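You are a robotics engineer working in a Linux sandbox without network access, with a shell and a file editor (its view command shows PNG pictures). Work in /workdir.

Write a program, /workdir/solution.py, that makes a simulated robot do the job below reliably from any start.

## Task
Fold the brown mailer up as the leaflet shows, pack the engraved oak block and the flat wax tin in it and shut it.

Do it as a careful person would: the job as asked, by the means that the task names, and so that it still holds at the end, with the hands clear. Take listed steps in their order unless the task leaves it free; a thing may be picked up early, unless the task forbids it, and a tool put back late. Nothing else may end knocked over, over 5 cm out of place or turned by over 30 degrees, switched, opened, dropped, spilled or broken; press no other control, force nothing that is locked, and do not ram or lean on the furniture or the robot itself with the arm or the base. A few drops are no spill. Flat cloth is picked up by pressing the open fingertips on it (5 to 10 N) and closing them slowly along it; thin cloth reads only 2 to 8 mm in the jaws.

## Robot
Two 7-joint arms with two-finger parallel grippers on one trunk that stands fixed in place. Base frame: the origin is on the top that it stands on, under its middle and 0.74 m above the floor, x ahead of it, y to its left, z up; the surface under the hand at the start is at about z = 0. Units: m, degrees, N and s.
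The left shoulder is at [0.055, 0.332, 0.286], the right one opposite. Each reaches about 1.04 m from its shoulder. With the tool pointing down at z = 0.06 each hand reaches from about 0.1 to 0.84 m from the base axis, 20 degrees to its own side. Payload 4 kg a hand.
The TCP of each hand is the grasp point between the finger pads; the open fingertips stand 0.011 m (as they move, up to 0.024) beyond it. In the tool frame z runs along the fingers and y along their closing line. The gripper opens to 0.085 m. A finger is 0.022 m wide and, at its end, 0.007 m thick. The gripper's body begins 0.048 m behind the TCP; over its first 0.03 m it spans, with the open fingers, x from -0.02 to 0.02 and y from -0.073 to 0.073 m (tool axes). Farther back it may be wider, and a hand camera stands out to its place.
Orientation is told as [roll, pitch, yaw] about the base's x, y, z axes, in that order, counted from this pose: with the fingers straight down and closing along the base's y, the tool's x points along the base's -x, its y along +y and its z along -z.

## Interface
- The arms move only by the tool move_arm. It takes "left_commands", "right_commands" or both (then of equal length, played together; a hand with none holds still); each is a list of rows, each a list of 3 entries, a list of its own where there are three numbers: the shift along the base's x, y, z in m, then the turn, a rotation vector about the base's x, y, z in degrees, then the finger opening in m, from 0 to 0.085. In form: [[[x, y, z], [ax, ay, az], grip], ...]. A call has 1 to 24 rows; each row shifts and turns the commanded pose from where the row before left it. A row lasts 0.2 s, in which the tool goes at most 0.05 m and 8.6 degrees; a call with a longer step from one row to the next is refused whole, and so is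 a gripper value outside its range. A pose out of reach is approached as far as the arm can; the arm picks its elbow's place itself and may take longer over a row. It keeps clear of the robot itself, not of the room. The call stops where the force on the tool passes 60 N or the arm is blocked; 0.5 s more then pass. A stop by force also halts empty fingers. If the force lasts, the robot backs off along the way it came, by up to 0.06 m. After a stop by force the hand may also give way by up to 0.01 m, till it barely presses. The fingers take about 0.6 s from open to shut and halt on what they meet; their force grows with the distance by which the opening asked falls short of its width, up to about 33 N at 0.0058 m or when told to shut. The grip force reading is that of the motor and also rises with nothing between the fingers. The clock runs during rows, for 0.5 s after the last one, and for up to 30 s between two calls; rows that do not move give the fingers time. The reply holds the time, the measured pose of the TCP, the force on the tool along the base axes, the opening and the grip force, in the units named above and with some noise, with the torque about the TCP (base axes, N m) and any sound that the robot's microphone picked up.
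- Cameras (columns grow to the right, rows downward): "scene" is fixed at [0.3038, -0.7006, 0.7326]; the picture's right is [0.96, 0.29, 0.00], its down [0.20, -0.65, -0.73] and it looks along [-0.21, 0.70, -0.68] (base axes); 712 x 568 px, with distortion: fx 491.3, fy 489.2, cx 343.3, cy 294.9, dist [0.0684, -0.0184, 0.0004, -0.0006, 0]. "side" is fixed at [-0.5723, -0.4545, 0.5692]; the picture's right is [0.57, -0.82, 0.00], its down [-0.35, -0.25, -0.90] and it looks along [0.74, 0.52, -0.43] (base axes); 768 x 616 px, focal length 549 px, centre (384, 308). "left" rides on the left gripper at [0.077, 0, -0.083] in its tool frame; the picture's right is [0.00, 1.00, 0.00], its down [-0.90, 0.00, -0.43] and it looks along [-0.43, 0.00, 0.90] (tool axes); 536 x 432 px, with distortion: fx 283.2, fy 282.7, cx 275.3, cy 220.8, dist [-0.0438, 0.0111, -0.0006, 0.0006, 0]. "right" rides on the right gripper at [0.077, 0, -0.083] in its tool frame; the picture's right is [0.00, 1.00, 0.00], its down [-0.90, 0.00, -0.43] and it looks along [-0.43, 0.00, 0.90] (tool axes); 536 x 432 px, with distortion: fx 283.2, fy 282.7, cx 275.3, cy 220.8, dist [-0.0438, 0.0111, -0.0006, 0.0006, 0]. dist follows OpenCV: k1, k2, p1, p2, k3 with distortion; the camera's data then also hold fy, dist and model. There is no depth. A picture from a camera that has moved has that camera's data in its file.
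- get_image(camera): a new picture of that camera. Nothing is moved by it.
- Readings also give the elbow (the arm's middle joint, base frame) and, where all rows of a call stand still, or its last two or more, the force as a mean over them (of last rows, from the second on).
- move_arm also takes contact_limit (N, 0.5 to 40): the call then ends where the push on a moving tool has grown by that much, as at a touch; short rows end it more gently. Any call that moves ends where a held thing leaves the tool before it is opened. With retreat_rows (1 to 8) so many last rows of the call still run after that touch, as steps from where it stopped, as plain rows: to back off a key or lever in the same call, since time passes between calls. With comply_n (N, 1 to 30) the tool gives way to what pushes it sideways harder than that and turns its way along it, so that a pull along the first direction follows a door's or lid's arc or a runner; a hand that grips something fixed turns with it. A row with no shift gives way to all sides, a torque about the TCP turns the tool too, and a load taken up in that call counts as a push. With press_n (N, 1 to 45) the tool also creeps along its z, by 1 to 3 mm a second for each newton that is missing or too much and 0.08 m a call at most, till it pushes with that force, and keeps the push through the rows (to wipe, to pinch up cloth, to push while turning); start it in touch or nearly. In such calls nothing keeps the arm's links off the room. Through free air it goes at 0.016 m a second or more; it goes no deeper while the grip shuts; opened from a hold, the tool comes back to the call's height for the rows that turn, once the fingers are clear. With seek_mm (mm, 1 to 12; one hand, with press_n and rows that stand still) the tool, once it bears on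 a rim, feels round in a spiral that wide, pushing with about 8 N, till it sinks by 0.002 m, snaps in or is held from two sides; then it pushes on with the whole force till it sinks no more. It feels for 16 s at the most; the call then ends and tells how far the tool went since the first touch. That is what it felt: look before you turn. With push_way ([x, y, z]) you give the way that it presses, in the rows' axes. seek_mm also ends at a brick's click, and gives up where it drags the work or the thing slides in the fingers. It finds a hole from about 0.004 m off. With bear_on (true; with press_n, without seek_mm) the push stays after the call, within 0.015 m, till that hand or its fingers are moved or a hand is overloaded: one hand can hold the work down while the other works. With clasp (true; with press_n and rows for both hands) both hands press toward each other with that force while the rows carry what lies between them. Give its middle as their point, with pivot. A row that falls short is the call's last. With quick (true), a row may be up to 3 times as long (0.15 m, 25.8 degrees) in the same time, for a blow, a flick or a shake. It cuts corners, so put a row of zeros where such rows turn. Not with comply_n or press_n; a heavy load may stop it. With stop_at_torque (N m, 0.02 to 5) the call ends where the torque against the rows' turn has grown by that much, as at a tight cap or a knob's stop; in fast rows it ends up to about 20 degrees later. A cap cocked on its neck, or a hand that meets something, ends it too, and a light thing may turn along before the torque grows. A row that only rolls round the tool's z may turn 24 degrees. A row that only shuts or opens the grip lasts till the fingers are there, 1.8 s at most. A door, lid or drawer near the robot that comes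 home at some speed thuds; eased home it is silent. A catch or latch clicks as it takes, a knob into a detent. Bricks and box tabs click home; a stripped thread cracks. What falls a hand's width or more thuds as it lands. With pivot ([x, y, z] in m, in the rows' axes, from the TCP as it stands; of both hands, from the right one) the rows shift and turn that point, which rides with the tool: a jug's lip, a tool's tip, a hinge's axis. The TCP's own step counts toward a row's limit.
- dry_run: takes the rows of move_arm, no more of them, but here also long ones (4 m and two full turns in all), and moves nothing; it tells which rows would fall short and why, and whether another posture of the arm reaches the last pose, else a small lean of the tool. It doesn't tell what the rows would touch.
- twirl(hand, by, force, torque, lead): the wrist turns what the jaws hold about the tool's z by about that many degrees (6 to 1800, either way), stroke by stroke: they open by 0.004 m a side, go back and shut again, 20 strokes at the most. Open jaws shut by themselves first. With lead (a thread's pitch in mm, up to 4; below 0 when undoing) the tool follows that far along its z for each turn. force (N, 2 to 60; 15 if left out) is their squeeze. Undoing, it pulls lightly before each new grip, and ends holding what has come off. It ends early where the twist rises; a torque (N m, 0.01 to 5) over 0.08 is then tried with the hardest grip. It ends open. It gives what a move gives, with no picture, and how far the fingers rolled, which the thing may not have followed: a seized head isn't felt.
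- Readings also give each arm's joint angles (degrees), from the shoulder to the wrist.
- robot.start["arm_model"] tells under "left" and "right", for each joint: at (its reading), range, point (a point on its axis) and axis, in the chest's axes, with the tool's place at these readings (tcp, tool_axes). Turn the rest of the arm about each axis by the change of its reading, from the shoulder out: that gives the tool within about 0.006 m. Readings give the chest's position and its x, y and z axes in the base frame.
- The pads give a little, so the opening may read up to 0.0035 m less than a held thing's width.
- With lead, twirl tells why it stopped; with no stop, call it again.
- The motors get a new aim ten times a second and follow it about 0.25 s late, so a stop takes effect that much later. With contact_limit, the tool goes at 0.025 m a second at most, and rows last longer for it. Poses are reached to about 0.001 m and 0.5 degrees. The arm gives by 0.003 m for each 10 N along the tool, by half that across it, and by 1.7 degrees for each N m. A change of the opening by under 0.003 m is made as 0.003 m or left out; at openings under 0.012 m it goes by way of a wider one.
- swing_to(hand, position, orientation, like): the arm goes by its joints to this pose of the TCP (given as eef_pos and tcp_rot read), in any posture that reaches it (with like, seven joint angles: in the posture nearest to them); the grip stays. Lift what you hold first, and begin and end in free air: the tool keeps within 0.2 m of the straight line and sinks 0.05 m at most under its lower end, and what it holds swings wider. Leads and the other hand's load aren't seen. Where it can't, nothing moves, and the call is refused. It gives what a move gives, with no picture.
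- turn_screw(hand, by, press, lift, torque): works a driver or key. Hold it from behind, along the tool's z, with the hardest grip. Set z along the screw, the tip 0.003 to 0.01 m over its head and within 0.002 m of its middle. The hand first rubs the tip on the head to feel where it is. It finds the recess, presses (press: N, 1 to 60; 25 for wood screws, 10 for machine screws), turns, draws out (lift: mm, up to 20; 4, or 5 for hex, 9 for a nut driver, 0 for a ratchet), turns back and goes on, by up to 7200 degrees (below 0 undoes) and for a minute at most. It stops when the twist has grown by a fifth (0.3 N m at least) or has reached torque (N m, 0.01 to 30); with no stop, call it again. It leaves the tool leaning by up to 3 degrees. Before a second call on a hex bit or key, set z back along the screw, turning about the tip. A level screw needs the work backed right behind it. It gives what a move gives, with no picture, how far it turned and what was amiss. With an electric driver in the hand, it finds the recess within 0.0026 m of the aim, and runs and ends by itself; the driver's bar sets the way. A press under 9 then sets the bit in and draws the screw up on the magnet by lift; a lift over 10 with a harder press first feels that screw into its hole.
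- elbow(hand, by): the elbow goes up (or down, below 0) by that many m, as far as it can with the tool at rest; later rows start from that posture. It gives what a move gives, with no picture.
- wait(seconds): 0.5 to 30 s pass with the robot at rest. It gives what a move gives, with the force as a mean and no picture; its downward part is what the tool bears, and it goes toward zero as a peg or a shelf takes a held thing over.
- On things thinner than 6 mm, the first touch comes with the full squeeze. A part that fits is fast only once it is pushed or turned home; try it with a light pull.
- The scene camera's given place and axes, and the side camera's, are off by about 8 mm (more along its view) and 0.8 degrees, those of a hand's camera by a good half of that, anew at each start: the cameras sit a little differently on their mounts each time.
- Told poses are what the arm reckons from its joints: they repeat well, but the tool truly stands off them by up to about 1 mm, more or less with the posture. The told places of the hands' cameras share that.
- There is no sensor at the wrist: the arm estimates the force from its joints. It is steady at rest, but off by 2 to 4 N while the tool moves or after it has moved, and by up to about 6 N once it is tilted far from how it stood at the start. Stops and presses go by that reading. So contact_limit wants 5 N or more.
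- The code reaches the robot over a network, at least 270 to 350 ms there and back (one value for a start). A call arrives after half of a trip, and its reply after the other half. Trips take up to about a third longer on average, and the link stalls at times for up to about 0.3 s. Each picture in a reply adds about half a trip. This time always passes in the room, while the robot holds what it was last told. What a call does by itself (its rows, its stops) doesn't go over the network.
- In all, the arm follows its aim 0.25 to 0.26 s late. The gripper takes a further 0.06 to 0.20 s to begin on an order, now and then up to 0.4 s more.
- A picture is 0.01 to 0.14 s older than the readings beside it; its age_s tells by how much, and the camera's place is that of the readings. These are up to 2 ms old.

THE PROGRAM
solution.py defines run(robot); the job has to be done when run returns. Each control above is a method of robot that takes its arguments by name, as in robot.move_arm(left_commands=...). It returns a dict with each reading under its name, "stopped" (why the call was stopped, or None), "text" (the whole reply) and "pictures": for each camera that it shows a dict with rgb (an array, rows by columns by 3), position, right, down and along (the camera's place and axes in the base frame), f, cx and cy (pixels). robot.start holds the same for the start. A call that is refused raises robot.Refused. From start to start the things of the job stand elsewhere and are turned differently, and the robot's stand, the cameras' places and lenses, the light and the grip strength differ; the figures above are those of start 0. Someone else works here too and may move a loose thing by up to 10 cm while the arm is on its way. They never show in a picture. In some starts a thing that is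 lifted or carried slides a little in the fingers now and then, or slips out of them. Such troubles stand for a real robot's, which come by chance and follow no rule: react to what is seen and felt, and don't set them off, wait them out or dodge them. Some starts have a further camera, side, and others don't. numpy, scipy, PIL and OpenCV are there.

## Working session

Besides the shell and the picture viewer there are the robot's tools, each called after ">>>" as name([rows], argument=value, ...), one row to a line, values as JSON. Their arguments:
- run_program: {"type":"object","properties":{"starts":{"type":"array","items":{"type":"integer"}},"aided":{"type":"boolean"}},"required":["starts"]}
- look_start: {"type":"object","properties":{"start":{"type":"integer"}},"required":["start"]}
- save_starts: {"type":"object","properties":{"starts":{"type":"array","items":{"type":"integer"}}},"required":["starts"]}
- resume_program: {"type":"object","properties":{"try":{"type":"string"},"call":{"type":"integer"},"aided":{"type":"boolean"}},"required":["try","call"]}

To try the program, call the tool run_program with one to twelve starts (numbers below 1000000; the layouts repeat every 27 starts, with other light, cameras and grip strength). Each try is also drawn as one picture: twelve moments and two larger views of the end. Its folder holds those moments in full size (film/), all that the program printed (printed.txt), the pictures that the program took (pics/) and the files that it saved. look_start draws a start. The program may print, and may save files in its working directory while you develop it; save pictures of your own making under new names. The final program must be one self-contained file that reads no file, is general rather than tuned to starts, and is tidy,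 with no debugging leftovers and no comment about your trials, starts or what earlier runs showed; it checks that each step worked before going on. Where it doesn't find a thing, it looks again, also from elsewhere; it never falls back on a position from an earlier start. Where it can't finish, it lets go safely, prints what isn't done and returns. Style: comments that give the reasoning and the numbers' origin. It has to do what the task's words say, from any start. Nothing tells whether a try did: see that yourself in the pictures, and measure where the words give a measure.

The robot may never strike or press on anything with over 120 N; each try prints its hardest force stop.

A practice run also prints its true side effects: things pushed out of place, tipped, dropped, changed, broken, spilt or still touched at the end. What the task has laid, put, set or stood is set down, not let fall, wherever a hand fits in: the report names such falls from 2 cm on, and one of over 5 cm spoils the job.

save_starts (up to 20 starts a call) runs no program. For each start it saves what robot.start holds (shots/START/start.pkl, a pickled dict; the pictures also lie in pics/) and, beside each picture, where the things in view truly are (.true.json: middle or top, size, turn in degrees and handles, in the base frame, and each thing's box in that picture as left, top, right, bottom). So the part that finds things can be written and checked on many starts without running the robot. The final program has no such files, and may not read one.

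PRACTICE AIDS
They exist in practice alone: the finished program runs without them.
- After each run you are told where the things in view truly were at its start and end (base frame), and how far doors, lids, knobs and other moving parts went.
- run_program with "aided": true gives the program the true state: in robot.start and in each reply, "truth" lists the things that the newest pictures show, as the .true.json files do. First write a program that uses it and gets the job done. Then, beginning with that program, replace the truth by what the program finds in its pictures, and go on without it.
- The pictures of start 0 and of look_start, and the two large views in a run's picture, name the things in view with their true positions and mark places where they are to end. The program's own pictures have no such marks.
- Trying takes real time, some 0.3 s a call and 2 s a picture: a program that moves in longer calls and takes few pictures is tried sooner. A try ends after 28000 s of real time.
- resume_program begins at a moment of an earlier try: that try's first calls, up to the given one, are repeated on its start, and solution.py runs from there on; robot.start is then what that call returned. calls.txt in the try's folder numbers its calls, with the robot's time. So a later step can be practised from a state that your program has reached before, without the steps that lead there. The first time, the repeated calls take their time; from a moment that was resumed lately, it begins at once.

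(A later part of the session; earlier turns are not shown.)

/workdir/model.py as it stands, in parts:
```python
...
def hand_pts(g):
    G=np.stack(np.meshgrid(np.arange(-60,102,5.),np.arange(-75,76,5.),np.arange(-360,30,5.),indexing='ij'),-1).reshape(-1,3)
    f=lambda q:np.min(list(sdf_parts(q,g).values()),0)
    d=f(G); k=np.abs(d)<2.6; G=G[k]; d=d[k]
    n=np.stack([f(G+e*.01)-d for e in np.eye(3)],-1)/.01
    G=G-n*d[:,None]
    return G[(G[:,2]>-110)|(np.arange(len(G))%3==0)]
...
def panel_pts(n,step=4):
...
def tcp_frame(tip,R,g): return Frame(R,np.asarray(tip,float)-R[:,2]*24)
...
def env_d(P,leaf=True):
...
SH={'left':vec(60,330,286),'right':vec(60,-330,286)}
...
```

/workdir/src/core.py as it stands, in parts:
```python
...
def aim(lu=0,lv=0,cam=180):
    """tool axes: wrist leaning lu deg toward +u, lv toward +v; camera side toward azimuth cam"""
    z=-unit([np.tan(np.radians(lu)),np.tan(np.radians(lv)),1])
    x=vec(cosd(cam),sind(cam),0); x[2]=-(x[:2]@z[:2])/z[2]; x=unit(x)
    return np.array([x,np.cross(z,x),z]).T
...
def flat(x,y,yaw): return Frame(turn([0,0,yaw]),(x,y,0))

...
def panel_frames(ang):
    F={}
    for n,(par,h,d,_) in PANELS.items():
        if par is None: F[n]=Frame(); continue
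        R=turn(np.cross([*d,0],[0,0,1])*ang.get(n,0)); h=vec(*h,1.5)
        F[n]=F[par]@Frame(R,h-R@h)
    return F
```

```bash
cd /workdir; cat > t5.py <<'EOF'
from model import *
import model
exec(open('src/moves.py').read())
from scipy.optimize import differential_evolution
def env(P):
    d=env_d(P); d['wall']=505-P[:,0]; return d
def card_pts(A):
    F=panel_frames(A); return np.vstack([F[n](panel_pts(n,30))[::3] for n in F])
states=[dict(front=76),dict(front=76,back=45,lid=15),dict(front=76,back=100,lid=15),dict(front=76,back=135,lid=-45),dict(front=76,back=82,lid=-42,bearL=-41,bearR=-41)]
C=np.vstack([card_pts(A) for A in states]); up=C[C[:,2]>4]; flatp=C[C[:,2]<=4]
HP=hand_pts(0)[::12]
def clear(x,pr=False):
    M=flat(*x[:3]); v,cam,lv=x[3:]; out={}
    for k,d in env(M(up)).items():
        if k not in('plate','pole'): out['card/'+k]=d.min()
    for k in('leaflet','wall'): out['flat/'+k]=env(M(flatp))[k].min()
    T=M@tcp_frame((-25,v,3),aim(-8,0,cam),0)
    for k,d in env(T(HP)).items(): out['hold/'+k]=d.min()
    for i,(tip,R) in enumerate((((330,v,0),aim(0,0,180)),((270,v,150),aim(0,0,0)),((265,v,60),aim(10,lv/3,0)),((200,v,12),aim(35,lv,0)),((100,v,40),aim(35,lv,0)),((25,v,25),aim(35,lv,0)),((32,v,210),aim(20,0,180)))):
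        T=M@tcp_frame(tip,R,0)
        for k,d in env(T(HP)).items(): out[f'w{i}/'+k]=d.min()
        out[f'w{i}/sh']=np.linalg.norm(T.p-310*T.R[:,2]-SH['left'])-248
    if pr: print(np.round(x),[(k,round(v)) for k,v in sorted(out.items(),key=lambda t:t[1])[:10]])
    return min(out.values())
r=differential_evolution(lambda x:-clear(x),[(90,200),(60,170),(15,60),(-30,45),(165,195),(-15,15)],maxiter=25,popsize=10,seed=1,polish=False)
clear(r.x,True)
for x in([160,135,24,0,180,0],[140,120,36,30,170,0],[135,115,40,30,170,0]): clear(np.array(x,float),True)
EOF
time python3 t5.py
```

```text
[ 93.  95.  31.  45. 169. -12.] [('card/armbase', 12), ('w5/sh', 12), ('card/mastbase', 13), ('w3/wall', 13), ('hold/pole', 23), ('hold/plate', 25), ('hold/mastbase', 43), ('w0/sh', 49), ('w6/sh', 51), ('w4/sh', 55)]
[160. 135.  24.   0. 180.   0.] [('w3/wall', -72), ('w2/wall', -16), ('w0/wall', -15), ('w1/wall', -1), ('w4/wall', 19), ('flat/leaflet', 20), ('card/armbase', 23), ('hold/plate', 27), ('flat/wall', 33), ('hold/pole', 49)]
[140. 120.  36.  30. 170.   0.] [('w5/sh', -3), ('flat/leaflet', 6), ('w3/wall', 10), ('card/armbase', 10), ('hold/plate', 26), ('hold/pole', 35), ('hold/mastbase', 50), ('w4/sh', 52), ('card/mastbase', 57), ('w2/wall', 59)]
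[135. 115.  40.  30. 170.   0.] [('w5/sh', -20), ('flat/leaflet', 1), ('card/armbase', 6), ('hold/plate', 13), ('hold/pole', 21), ('w4/sh', 32), ('w3/wall', 35), ('hold/mastbase', 49), ('card/mastbase', 51), ('w6/sh', 59)]
real	0m9.792s
user	0m9.709s
sys	0m0.109s
```

```bash
cd /workdir; ls; ls src runs | head -80; wc -l src/*.py *.py; cat mk.sh
```

```text
chain.py
e1.py
e2.py
e3.py
e4.py
e5.py
e6.py
geo.py
lay.py
lib0.py
lib1.py
mast.py
mk.sh
model.py
mont.py
pics
rect.py
runs
shots
solution.py
src
start0
summ.py
t1.py
t2.py
t3.py
t4.py
t5.py
top.py
v
runs:
003_start0
004_start18
005_start18
006_start18
007_start18
008_start18
009_start18
010_start18
011_start18
012_start18
013_start22
014_start22
015_start0
016_start0
017_start0
017_start18
017_start26
017_start27
018_start0
019_start0
020_start0
021_start0
022_start0
023_start0
024_start0
025_start0
026_start0
027_start0
028_start0
029_start0
030_start0
031_start0
032_start0
033_start0
034_start0
035_start0

src:
core.py
dev.py
motion.py
moves.py
   56 src/core.py
   26 src/dev.py
  103 src/motion.py
  101 src/moves.py
   19 chain.py
   29 e1.py
    9 e2.py
   25 e3.py
   12 e4.py
    9 e5.py
   14 e6.py
   20 geo.py
   11 lay.py
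   34 lib0.py
   64 lib1.py
   14 mast.py
  150 model.py
   15 mont.py
   11 rect.py
  300 solution.py
    9 summ.py
   22 t1.py
    8 t2.py
   15 t3.py
   15 t4.py
   27 t5.py
   17 top.py
 1135 total
#!/bin/bash
cd /workdir; cat src/core.py src/motion.py src/dev.py "$@" > solution.py; python3 -c "import ast;ast.parse(open('solution.py').read())"
```

```bash
cd /workdir; cat src/core.py src/motion.py
```

```text
import numpy as np, cv2, time
from scipy.spatial.transform import Rotation

def sind(a): return np.sin(np.radians(a))
def cosd(a): return np.cos(np.radians(a))
def vec(*a): return np.array(a,float)
def unit(v):
    v=np.asarray(v,float); return v/np.linalg.norm(v)
def turn(v): return Rotation.from_rotvec(np.asarray(v,float),degrees=True).as_matrix()
def turn_of(R): return Rotation.from_matrix(R).as_rotvec(degrees=True)
def wrap(a): return (a+180)%360-180
DOWN=np.diag([-1.,1.,-1.])
def aim(lu=0,lv=0,cam=180):
    """tool axes: wrist leaning lu deg toward +u, lv toward +v; camera side toward azimuth cam"""
    z=-unit([np.tan(np.radians(lu)),np.tan(np.radians(lv)),1])
    x=vec(cosd(cam),sind(cam),0); x[2]=-(x[:2]@z[:2])/z[2]; x=unit(x)
    return np.array([x,np.cross(z,x),z]).T
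def axes(z,x):
    z=unit(z); x=unit(np.asarray(x,float)-z*np.dot(x,z)); return np.array([x,np.cross(z,x),z]).T
def tip_len(g):
    # four-bar finger: 57.5 mm link
    return 24-57.5*(1-np.sqrt(1-((g/2-5.6)/57.5)**2))
class Frame:
    def __init__(s,R=None,p=(0,0,0)):
        s.R=np.eye(3) if R is None else R; s.p=np.asarray(p,float)
    def __call__(s,q): return np.asarray(q,float)@s.R.T+s.p
    def inv(s,q): return (np.asarray(q,float)-s.p)@s.R
    def __matmul__(s,o): return Frame(s.R@o.R,s(o.p))
    def inverse(s): return Frame(s.R.T,-s.p@s.R)
    @property
    def yaw(s): return np.degrees(np.arctan2(s.R[1,0],s.R[0,0]))
def flat(x,y,yaw): return Frame(turn([0,0,yaw]),(x,y,0))

def _panels():
    P={'base':(None,None,None,[(-61.4,-103.2),(61.4,-103.2),(61.4,103.2),(-61.4,103.2)]),
       'front':('base',(-61.4,0),(-1,0),[(-61.4,-100),(-61.4,100),(-128.5,100),(-128.5,11),(-121,8),(-117.5,0),(-121,-8),(-128.5,-11),(-128.5,-100)]),
       'back':('base',(61.4,0),(1,0),[(61.4,-100),(128.5,-100),(128.5,100),(61.4,100)]),
       'lid':('back',(128.5,0),(1,0),[(128.5,-92),(248,-92),(248,92),(128.5,92)]),
       'tuck':('lid',(248,0),(1,0),[(248,-88),(291,-88),(305,-82),(311,-68),(311,68),(305,82),(291,88),(248,88)])}
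    for s,n in((1,'L'),(-1,'R')):
        m=lambda pts:[(u,s*v) for u,v in pts][::s]
        P['fear'+n]=('front',(0,s*100),(0,s),m([(-65,100),(-65,158.5),(-111,158.5),(-126,132),(-127,100)]))
        P['bear'+n]=('back',(0,s*100),(0,s),m([(65,100),(127,100),(126,132),(111,158.5),(65,158.5)]))
        P['outer'+n]=('base',(0,s*103.2),(0,s),m([(-63,103.2),(63,103.2),(63,170.2),(-63,170.2)]))
        P['top'+n]=('outer'+n,(0,s*170.2),(0,s),m([(-60,170.2),(60,170.2),(60,177),(-60,177)]))
        P['inner'+n]=('top'+n,(0,s*177),(0,s),m([(-59,177),(59,177),(56,243.5),(-56,243.5)]))
        P['wing'+n]=('lid',(0,s*92),(0,s),m([(131,92),(243,92),(223,151),(185,151),(165,143),(145,122),(131,95)]))
    return P
PANELS=_panels()
def panel_frames(ang):
    F={}
    for n,(par,h,d,_) in PANELS.items():
        if par is None: F[n]=Frame(); continue
        R=turn(np.cross([*d,0],[0,0,1])*ang.get(n,0)); h=vec(*h,1.5)
        F[n]=F[par]@Frame(R,h-R@h)
    return F
TIP=24.
BASE={'left':vec(60,330,286),'right':vec(60,-330,286)}
SIDE={'left':1,'right':-1}
OTHER={'left':'right','right':'left'}
class Rig:
    def __init__(s,robot):
        s.robot=robot; s.last=robot.start; s.at={}; s.g={}
        for h in BASE: s.at[h]=s.measured(h); s.g[h]=min(85,s.last[h+'_grip_width']*1000)
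    def measured(s,h):
        R=Rotation.from_euler('xyz',s.last[h+'_tcp_rot'],degrees=True).as_matrix()@DOWN
        return Frame(R,vec(*s.last[h+'_eef_pos'])*1000+R[:,2]*TIP)
    def width(s,h): return s.last[h+'_grip_width']*1000
    def force(s,h): return vec(*s.last[h+'_force'])
    def play(s,plan,step=40,swing=8,**kw):
        """plan: hand -> [(Frame, opening)]; the hands reach their keys together"""
        R={h:[] for h in plan}; now={h:(s.at[h],s.g[h]) for h in plan}
        for i in range(max(map(len,plan.values()))):
            leg={}; n=1
            for h,keys in plan.items():
                (T,g),(K,g1)=now[h],keys[min(i,len(keys)-1)]
                now[h]=K,g if g1 is None else g1
                leg[h]=T,g,turn_of(K.R@T.R.T),K.p-T.p,now[h][1]-g
                n=int(max(n,np.ceil(np.linalg.norm(leg[h][3])/step),np.ceil(np.linalg.norm(leg[h][2])/swing)))
            for h,(T,g,rv,d,dg) in leg.items():
                R[h]+=[(Frame(turn(rv*j/n)@T.R,T.p+d*j/n),g+dg*j/n) for j in range(1,n+1)]
        n=len(R[h])
        for i in range(0,n,24):
            cmd={}
            for h in R:
                T=s.at[h]; cmd[h+'_commands']=rows=[]
                for K,g in R[h][i:i+24]:
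                    rows.append([list((K.p-K.R[:,2]*TIP-T.p+T.R[:,2]*TIP)/1000),list(turn_of(K.R@T.R.T)),float(np.clip(g,0,85))/1000]); T=K
                s.at[h],s.g[h]=T,g
            s.last=s.robot.move_arm(**cmd,**kw)
            if s.last['stopped'] or 'out of reach' in s.last['text']:
                for h in R: s.at[h]=s.measured(h)
                if 'out of reach' in s.last['text']: raise RuntimeError(s.last['text'])
                return False
        return True
    def path(s,h,M,keys,**kw):
        """keys: (tip[,R[,g]]) in frame M"""
        out=[]; R=M.R.T@s.at[h].R
        for k in keys:
            R=R if len(k)<2 or k[1] is None else k[1]
            out.append((M@Frame(R,k[0]),k[2] if len(k)>2 else None))
        return s.play({h:out},**kw)
    def go(s,h,M,tip,R=None,g=None,**kw): return s.path(h,M,[(tip,R,g)],**kw)
    def grip(s,h,g): return s.play({h:[(s.at[h],g)]})
    def posture(s,h,T):
        """lean toward x, y; camera bearing from the arm's outward direction; wrist bearing and distance from the shoulder"""
        z=-T.R[:,2]; W=T.p+334*z-BASE[h]; out=np.degrees(np.arctan2(W[1],W[0]))
        return vec(np.degrees(np.arctan2(z[0],z[2])),np.degrees(np.arctan2(z[1],z[2])),out+wrap(np.degrees(np.arctan2(T.R[1,0],T.R[0,0]))-out),out,np.hypot(*W[:2]))
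    def transit_keys(s,h,T,g=None,high=290):
        A=s.at[h]; a,b=s.posture(h,A),s.posture(h,T)
        z0,z1=max(high,A.p[2]),max(high,T.p[2])
        n=int(max(1,np.ceil(np.abs(b-a)[:4].max()/16)))
        keys=[(Frame(A.R,(*A.p[:2],z0)),None)] if z0>A.p[2]+1 else []
        for t in np.arange(1,n+1)/n:
            lu,lv,cam,out,rad=a+(b-a)*t; R=aim(lu,lv,cam)
            rad-=max(0,rad-270)*np.sin(np.pi*t)*min(1,abs(b[3]-a[3])/120)
            p=BASE[h]+rad*vec(cosd(out),sind(out),0)+334*R[:,2]
            keys.append((Frame(R,(*p[:2],z0+(z1-z0)*t)),g))
        return keys+[(T,g)]
    def transit(s,h,M,tip,R,g=None,high=290,**kw):
        return s.play({h:s.transit_keys(h,M@Frame(R,tip),g,high)},step=45,swing=8.3,**kw)
    def press(s,h,M,tip,depth=10):
        """down to a touch, then `depth` mm further"""
        s.go(h,M,vec(*tip)-vec(0,0,8),contact_limit=7,step=5)
        z=s.at[h].p[2]
        s.go(h,M,(tip[0],tip[1],z-depth),step=5)
        return z
WORLD=Frame()
def _sync(s,h): s.at[h]=s.measured(h)
Rig.sync=_sync
MIRROR=np.diag([1,-1,1.])
def joints(h,T):
    R,p=(T.R,T.p) if h=='left' else (MIRROR@T.R@MIRROR,MIRROR@T.p)
    W=p-334*R[:,2]-BASE['left']; d=np.clip(np.linalg.norm(W),200,734)
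    out=np.degrees(np.arctan2(W[1],W[0]))
    j4=180-np.degrees(np.arccos((421**2+314**2-d*d)/(2*421*314)))
    j2=np.degrees(np.arctan2(np.hypot(*W[:2]),W[2])-np.arccos((421**2+d*d-314**2)/(2*421*d)))
    a,j6,c=Rotation.from_matrix((turn([0,0,out])@turn([0,j2+j4,0])).T@R).as_euler('ZYZ',degrees=True)
    if abs(a)>135: a,j6,c=wrap(a+180),-j6,c+180
    return vec(-out,j2,0,j4,a,j6,wrap(c-180))
def _swing(s,h,T):
    s.last=s.robot.swing_to(hand=h,position=list((T.p-T.R[:,2]*TIP)/1000),orientation=list(Rotation.from_matrix(T.R@DOWN).as_euler('xyz',degrees=True)),like=list(joints(h,T)))
    s.at[h]=T
    if s.last['stopped']: raise RuntimeError(s.last['text'])
def _travel(s,h,T,g=None,high=150):
    A=s.at[h]; a,b=s.posture(h,A),s.posture(h,T)
    if abs(a[3]-b[3])<40: s.play({h:s.transit_keys(h,T,g,high)},step=45,swing=8.3); return
    z0,z1=max(high,A.p[2]),max(high,T.p[2])
    if z0>A.p[2]+1: s.play({h:[(Frame(A.R,(*A.p[:2],z0)),None)]})
    n=int(np.ceil(abs(a[3]-b[3])/65))
    for t in np.arange(1,n+1)/n:
        lu,lv,cam,out,rad=a+(b-a)*t; R=aim(lu,lv,cam)
        rad-=max(0,rad-265)*np.sin(np.pi*t)
        p=BASE[h]+rad*vec(cosd(out),sind(out),0)+334*R[:,2]
        s.swing(h,Frame(R,(*p[:2],z0+(z1-z0)*t)))
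    if g is not None: s.grip(h,g)
    s.play({h:[(T,None)]})
Rig.swing=_swing; Rig.travel=_travel
Rig.transit=lambda s,h,M,tip,R,g=None,high=150: s.travel(h,M@Frame(R,tip),g,high)
```

```bash
cd /workdir; cat src/dev.py src/moves.py e1.py e6.py
```

```text
np.set_printoptions(suppress=True,precision=1,linewidth=200)
SHORT={'front wall':'front','back wall':'back','lid':'lid','tuck flap':'tuck'}
for a,n in(('left','L'),('right','R')):
    for k,v in(('front ear','fear'),('back ear','bear'),('outer wall','outer'),('wall top','top'),('inner wall','inner'),('lid wing','wing')): SHORT[a+' '+k]=v+n
class Truth:
    def __init__(s,rig): s.rig=rig; s.ang={}; s.things={}; s.M=None
    def take(s,lst,tag='',pr=True):
        th={x['name']:x for x in lst}; s.things.update(th); new={}
        for k,x in th.items():
            if 'now' in x and k[13:] in SHORT: new[SHORT[k[13:]]]=x['now']
        s.ang.update(new); m=th.get('brown mailer')
        if m:
            yaw=m['yaw']+90; c=vec(*m['centre'])*1000
            F=panel_frames(s.ang); A=[(0,0)];B=[c[:2]]
            for k,x in th.items():
                if 'pivot' in x and k[13:] in('left outer wall','right outer wall','back wall','front wall'):
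                    A.append(PANELS[SHORT[k[13:]]][1]); B.append(vec(*x['pivot'][:2])*1000)
            A=np.array(A,float);B=np.array(B)
            s.M=flat(*(B-A@turn([0,0,yaw])[:2,:2].T).mean(0),yaw)
        if pr: print('TRUE',tag,(s.M.p[:2],round(s.M.yaw),'z',m['centre'][2],'tilt',m['tilt']) if m else None,' '.join(f'{k}={v:.0f}' for k,v in sorted(new.items()) if abs(v)>1))
        return s.M
    def __call__(s,tag='',cam='scene',pr=True): return s.take(s.rig.robot.get_image(camera=cam)['truth'],tag,pr)
def st(rig,M,h,tag=''):
    r=rig.last; T=rig.measured(h)
    ex=[l[:140] for l in r['text'].split('\n') if not l.startswith(('t:','left_','right_','chest','stopped')) and 'joints allow' not in l]
    print(tag,h[0],r['t'],M.inv(T.p),'F',M.R.T@rig.force(h),'g',round(rig.width(h),1),round(r[h+'_grip_force']),'q',[round(x) for x in r[h+'_joint angles']],r['stopped'] or '',ex or '')
def behind(ang,name,uv,R,gap=0):
    """fingertip centre that touches the outside of a panel at its flat position uv"""
    F=panel_frames(ang)[name]; n=-F.R[:,2]
    a,b=n@R[:,0],n@R[:,1]
    return F((*uv,0))+n*gap+R[:,0]*11*np.clip(a*4,-1,1)+R[:,1]*7*np.clip(b*4,-1,1)
MIRROR=np.diag([1,-1,1.])
def sided(s,tip,R):
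    """a pose written for the left side, on side s"""
    return Frame(R,tip) if s>0 else Frame(MIRROR@R@MIRROR,MIRROR@vec(*tip))
def wall_key(a,t,i,lu,lv,cam,g,b=38,u=-10):
    """left-side hand pose whose inner finger rides on the inner wall"""
    F=panel_frames(dict(outerL=a,topL=t,innerL=i))['innerL']; R=aim(lu,lv,cam); d=a+t+i
    up=unit(np.cross(R[:,2],[1,0,0])); up*=-np.sign(up[1])
    thick=abs(up@R[:,0])*11+abs(up@R[:,1])*7
    if d<90-lv: at,side,s=66.5,thick+4*abs(up@R[:,1]),66.5-b-7
    elif d<180-lv: at,side,s=b+7,thick,0
    else: at,side,s=b,0,0
    return F((u,177+at,0))-up*(side+g/2)-R[:,2]*(tip_len(g)-24-s),R
def pinch_front(r,h,M,s,v=-45,z=6):
    """hand h grips the front wall on the side away from s"""
    P=lambda u,z:sided(s,(u,v,z),aim(0,0,-90))
    r.transit(h,M,P(-68,95).p,P(0,0).R,55,high=130)
    r.path(h,M,[(P(-66,40).p,),(P(-61.4,z).p,)]); r.grip(h,0)
    return M.inverse()@r.at[h]
def hand(r,h,M,s,keys,**kw):
    return r.play({h:[(M@sided(s,k[:3],aim(*k[3:6])),k[6] if len(k)>6 else None) for k in keys]},**kw)
def stand(s,x,y): return flat(x,-s*y,0)
def carry(r,h,G,N): r.play({h:[(N@G,0)]},step=15,swing=4); return N
def let_go(r,h,M,s):
    r.grip(h,40); p=M.inv(r.at[h].p); r.go(h,M,(p[0]-4,p[1],100))
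def ears(r,T,s,G):
    h='left' if s>0 else 'right'; o=OTHER[h]; n='L' if s>0 else 'R'
    M=carry(r,o,G,stand(s,205,54))
    P=sided(s,(-88,144,90),aim(0,0,30)); r.transit(h,M,P.p,P.R,0); st(r,M,h); T('',h)
    K=[(-86,144,32,0,0,30),(-76,144,32,0,0,30),(-54,145,32,0,0,30),(-30,131,32,0,0,30),(-17,113,32,0,6,30),(-15,93,32,0,9,30),(-26,71,32,0,12,30)]
    hand(r,h,M,s,K,step=15); st(r,M,h); r.robot.wait(seconds=4); T('140',h)
    hand(r,h,M,s,K[-2:3:-1]+[(-15,135,32,0,0,30),(-10,140,100,0,0,30)],step=20); T('free',h)
    K=[(195,50,(60,210,100,14,20,70)),(190,50,(130,200,60,3,36,100)),(190,50,(130,185,18,0,40,100)),(190,50,(130,122,16,0,40,100)),
       (205,54,(98,134,18,0,40,98)),(222,60,(77,142,20,3,39,92)),(232,66,(52,143,24,7,34,78)),(232,66,(32,132,28,8,28,62)),(232,66,(20,113,31,5,22,60)),
       (232,66,(19,93,32,2,16,60)),(232,66,(29,69,32,0,12,60))]
    def both(K,**kw):
        r.play({h:[(stand(s,x,y)@sided(s,k[:3],aim(*k[3:])),0) for x,y,k in K],o:[(stand(s,x,y)@G,0) for x,y,k in K]},**kw); return stand(s,*K[-1][:2])
    M=both(K[:4],step=25); st(r,M,h); T('hook','scene')
    M=both(K[4:9],step=15); st(r,M,h); T('90','scene')
    M=both(K[9:],step=15); st(r,M,h); r.robot.wait(seconds=4); T('140','scene')
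    hand(r,h,M,s,[K[-2][2],K[-3][2],(10,140,40,10,15,60),(0,150,130,10,10,60)],step=20); T('free',h)
    return M

def settle(r,h,T=None):
    """go to pose T by the joints, with the elbow on top"""
    T=T or r.at[h]; tcp=T.p-T.R[:,2]*TIP; W=T.p-T.R[:,2]*334-BASE[h]; d=np.linalg.norm(W)
    out=np.degrees(np.arctan2(W[1],W[0]))
    j4=180-np.degrees(np.arccos((421**2+314**2-d*d)/(2*421*314)))
    j2=np.degrees(np.arccos(W[2]/d)-np.arccos((421**2+d*d-314**2)/(2*421*d)))
    j7=wrap(np.degrees(np.arctan2(T.R[1,0],T.R[0,0]))-out)
    like=[-SIDE[h]*out,j2,0,j4,0,180-j2-j4,-SIDE[h]*j7]
    r.last=r.robot.swing_to(hand=h,position=list(tcp/1000),orientation=list(Rotation.from_matrix(T.R@DOWN).as_euler('xyz',degrees=True)),like=[float(x) for x in like])
    r.at[h]=T; print('like',np.round(like),r.last[h+'_joint angles'])
WALL=((4,10,9,20,32,80,0,28),(15,13,12,20,31,65,0,28),(30,15,14,19,29,45,0,28),(45,17,16,16,27,25,0,30),(60,19,18,13,25,8,0,35),(75,21,20,10,25,0,0,40),(90,23,22,6,25,0,20,44),(91,34,32,6,25,0,50,45),(91,46,44,6,25,0,66,45),(91,60,58,4,22,0,57,45),(91,70,68,2,17,0,45,45),(91,80,78,0,10,0,29,45),(91,87,85,0,3,0,17,45))
def side_wall(r,T,s,G):
    h='left' if s>0 else 'right'; o=OTHER[h]; M=carry(r,o,G,stand(s,232,66)); H=r.at[o]
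    P=sided(s,(-8,280,12),aim(20,32,80)); r.transit(h,M,P.p,P.R,0,high=130); st(r,M,h)
    r.play({o:[(Frame(H.R,H.p+vec(6,0,38)),0)]},step=10)
    hand(r,h,M,s,[(-8,270,9,20,32,80),(-8,243,9,20,32,80)],step=10); st(r,M,h); T('under',h)
    K=[sided(s,*wall_key(*k,u=0)) for k in WALL]
    r.play({o:[(H,0)],h:[(M@K[1],0)]},step=10); st(r,M,h); T('down',h)
    def part(i,j): r.play({h:[(M@K[k],WALL[k][6]) for k in range(i,j)]},step=14); st(r,M,h); T(str(WALL[j-1][:3]),h)
    for i,j in((2,7),(7,11)): part(i,j)
    hand(r,h,M,s,[(0,86,10,0,4,0,42)],step=10)
    for g in(30,24,18,0): hand(r,h,M,s,[(0,106-max(g,10)/2,9,0,0,0,g)])
    st(r,M,h); T('pinched',h)
    r.grip(h,40); r.go(h,M,(0,s*101,90)); T('free',h)
    return M
def seat(r,T,h,M,s):
    r.grip(h,0); hand(r,h,M,s,[(0,98,76,0,0,0)]); hand(r,h,M,s,[(0,98,66,0,0,0)],step=3); st(r,M,h); r.robot.wait(seconds=2); T('seat',h)
    hand(r,h,M,s,[(0,98,100,0,0,0)]); T('seated',h)
TRAY=dict(front=90,back=90)
def raise_lid(r,T,s,G):
    h='left' if s>0 else 'right'; M=carry(r,OTHER[h],G,flat(232,0,0))
    key=lambda e:(61.4+180*cosd(e)+11,50,68.5+180*sind(e)-22,0,0,0)
    P=sided(s,(205,50,260),aim(0,0,0)); r.transit(h,M,P.p,P.R,0,high=260)
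    hand(r,h,M,s,[(205,50,180,0,0,0)]+[key(e) for e in(49,60,70,80,90,97,104)],step=15); st(r,M,h); r.robot.wait(seconds=2); T('pushed','scene')
    hand(r,h,M,s,[key(90),(120,50,240,0,0,0),(120,110,270,0,0,20)],step=20); T('free','scene')
    return M
def pack(r,T,h,M,xy,cam,width,goal,cam1):
    R=aim(0,0,cam)
    r.transit(h,WORLD,(*xy,60),R,width+22,high=200); r.go(h,WORLD,(*xy,2),step=20); r.grip(h,0); st(r,WORLD,h)
    r.transit(h,M,(*goal,100),aim(0,0,cam1),high=150); r.go(h,M,(*goal,6),step=20); st(r,M,h)
    r.grip(h,width+7); r.go(h,M,(*goal,130),step=25); T('packed',h)
def wing_grip(lid,a,w=36,rad=84,lean=10):
    F=panel_frames(dict(TRAY,lid=lid,wingL=a))['wingL']
    return F((128.5+rad,92+w,1.5)),F.R@axes((-cosd(lean),-sind(lean),0),(0,-1,0))
def both(r,M,keys,**kw):
    return r.play({h:[(M@sided(s,k[0],k[1]),k[2]) for k in keys] for h,s in SIDE.items()},**kw)
def crease_wings(r,T,M,lid):
    p,R=wing_grip(lid,0)
    r.play({h:r.transit_keys(h,M@sided(s,p+(0,70,60),R),60,high=210) for h,s in SIDE.items()})
    both(r,M,[(p+(0,10,50),R,60),(p,R,60)],step=20); both(r,M,[(p,R,0)]); st(r,M,'left'); st(r,M,'right'); T('pinched','scene')
    both(r,M,[(*wing_grip(lid*(1-a/105),a),0) for a in range(15,106,15)]); r.robot.wait(seconds=3); st(r,M,'left'); st(r,M,'right'); T('rolled','scene')
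    both(r,M,[(*wing_grip(0,a),0) for a in(90,75,62)]); p,R=wing_grip(0,62)
    both(r,M,[(p,R,30)]); both(r,M,[(p-50*R[:,2],R,30)]); T('free','scene')
def run(robot):
    r=Rig(robot); T=Truth(r); M=T.take(robot.start['truth'],pr=False)
    v0=-20; R=aim(0,0,180)
    r.play({'right':r.transit_keys('right',M@Frame(R,(-150,v0,290)),0),'left':r.transit_keys('left',Frame(aim(0,0,90),(330,300,290)),0)})
    M=T('start','right',pr=False)
    r.transit('left',M,(5,v0,25),aim(28,12,90)); r.go('left',M,(5,v0,12))
    r.press('left',M,(5,v0,6),11)
    r.go('right',M,(-148,v0,12)); r.go('right',M,(-146,v0,-1.2),step=5)
    K=[((-132.5,v0,-1.2),)]
    for a in range(5,133,5):
        if a<=90:
            ins=np.interp(a,[0,20,50,70],[7,8,6,0]); z=1.5+67*sind(a)-np.interp(a,[0,25,50,70],[2.7,4,6,14])
            K.append(((-61.4-11-67*cosd(a)-1.5*sind(a)+ins,v0,z),))
        else: K.append((behind({'front':a+3},'front',(-61.4-52,v0),R),))
    r.path('right',M,K[:7],step=7); st(r,M,'right'); T('30','right')
    r.path('right',M,K[7:11],step=7); st(r,M,'right'); T('50','right')
    r.path('right',M,K[11:15],step=7); st(r,M,'right'); T('70','right')
    r.path('right',M,K[15:],step=8); robot.wait(seconds=3); T('130','right')
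    r.path('right',M,[((-100,v0,54),),((-100,v0,120),)])
    r.go('left',M,(15,v0,70)); r.transit('left',WORLD,(330,300,290),aim(0,0,90))
    M=T('free','right')
    r.transit('right',M,(-68,-55,95),aim(0,0,90),55,high=130)
    r.path('right',M,[((-66,-55,40),),((-61.4,-55,8),)]); r.grip('right',0); st(r,M,'right'); M=T('pinched','right')
    G=M.inverse()@r.at['right']; N=flat(160,135,24)
    r.play({'right':[(N@G,0)]},step=12,swing=4); st(r,N,'right'); M=T('moved','right')
    r.grip('right',50); r.go('right',M,(-61.4,-55,100)); r.grip('right',0)
    r.transit('right',M,(-25,0,15),aim(-8,0,180),high=120)
    r.press('right',M,(-25,0,6),10); st(r,M,'right'); M=T('held','right')
    r.transit('left',M,(332,0,15),aim(0,0,180)); st(r,M,'left'); T('','left')
def run(robot):
    r=Rig(robot); T=Truth(r); M=T('','scene'); G=M.inverse()@r.at['left']
    r.transit('right',WORLD,(280,-200,170),aim(0,0,90)); M=carry(r,'left',G,flat(232,0,0)); let_go(r,'left',M,-1)
    pack(r,T,'left',M,(170,595),96,52,(2,-24),180); st(r,WORLD,'left')
    r.transit('left',WORLD,(280,200,170),aim(0,0,-90))
    h='right'; R=aim(6,0,0); xy=(37,-109)
    r.transit(h,WORLD,(*xy,60),R,75,high=150); r.go(h,WORLD,(*xy,2),step=20); r.grip(h,0); st(r,WORLD,h)
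    r.go(h,WORLD,(60,-110,150))
    R=turn([0,0,135])@R; r.transit(h,M,(0,38,100),R,high=150); r.go(h,M,(0,38,6),step=20); st(r,M,h); r.grip(h,62); r.go(h,M,(0,38,130),step=25); T('packed',h)
    print({k:v['centre'] for k,v in T.things.items() if k in('flat wax tin','engraved oak block')})
    r.transit(h,WORLD,(250,-160,170),aim(0,0,0)); M=T('','scene')
    G=pinch_front(r,'left',M,-1,z=30); raise_lid(r,T,-1,G); let_go(r,'left',M,-1)
    r.transit('left',WORLD,(200,150,210),aim(0,0,-90),high=210); r.transit('right',WORLD,(300,-210,250),aim(0,0,90),high=250); M=T('','scene'); robot.wait(seconds=.5)
    crease_wings(r,T,M,T.ang['lid']); robot.wait(seconds=1)
```

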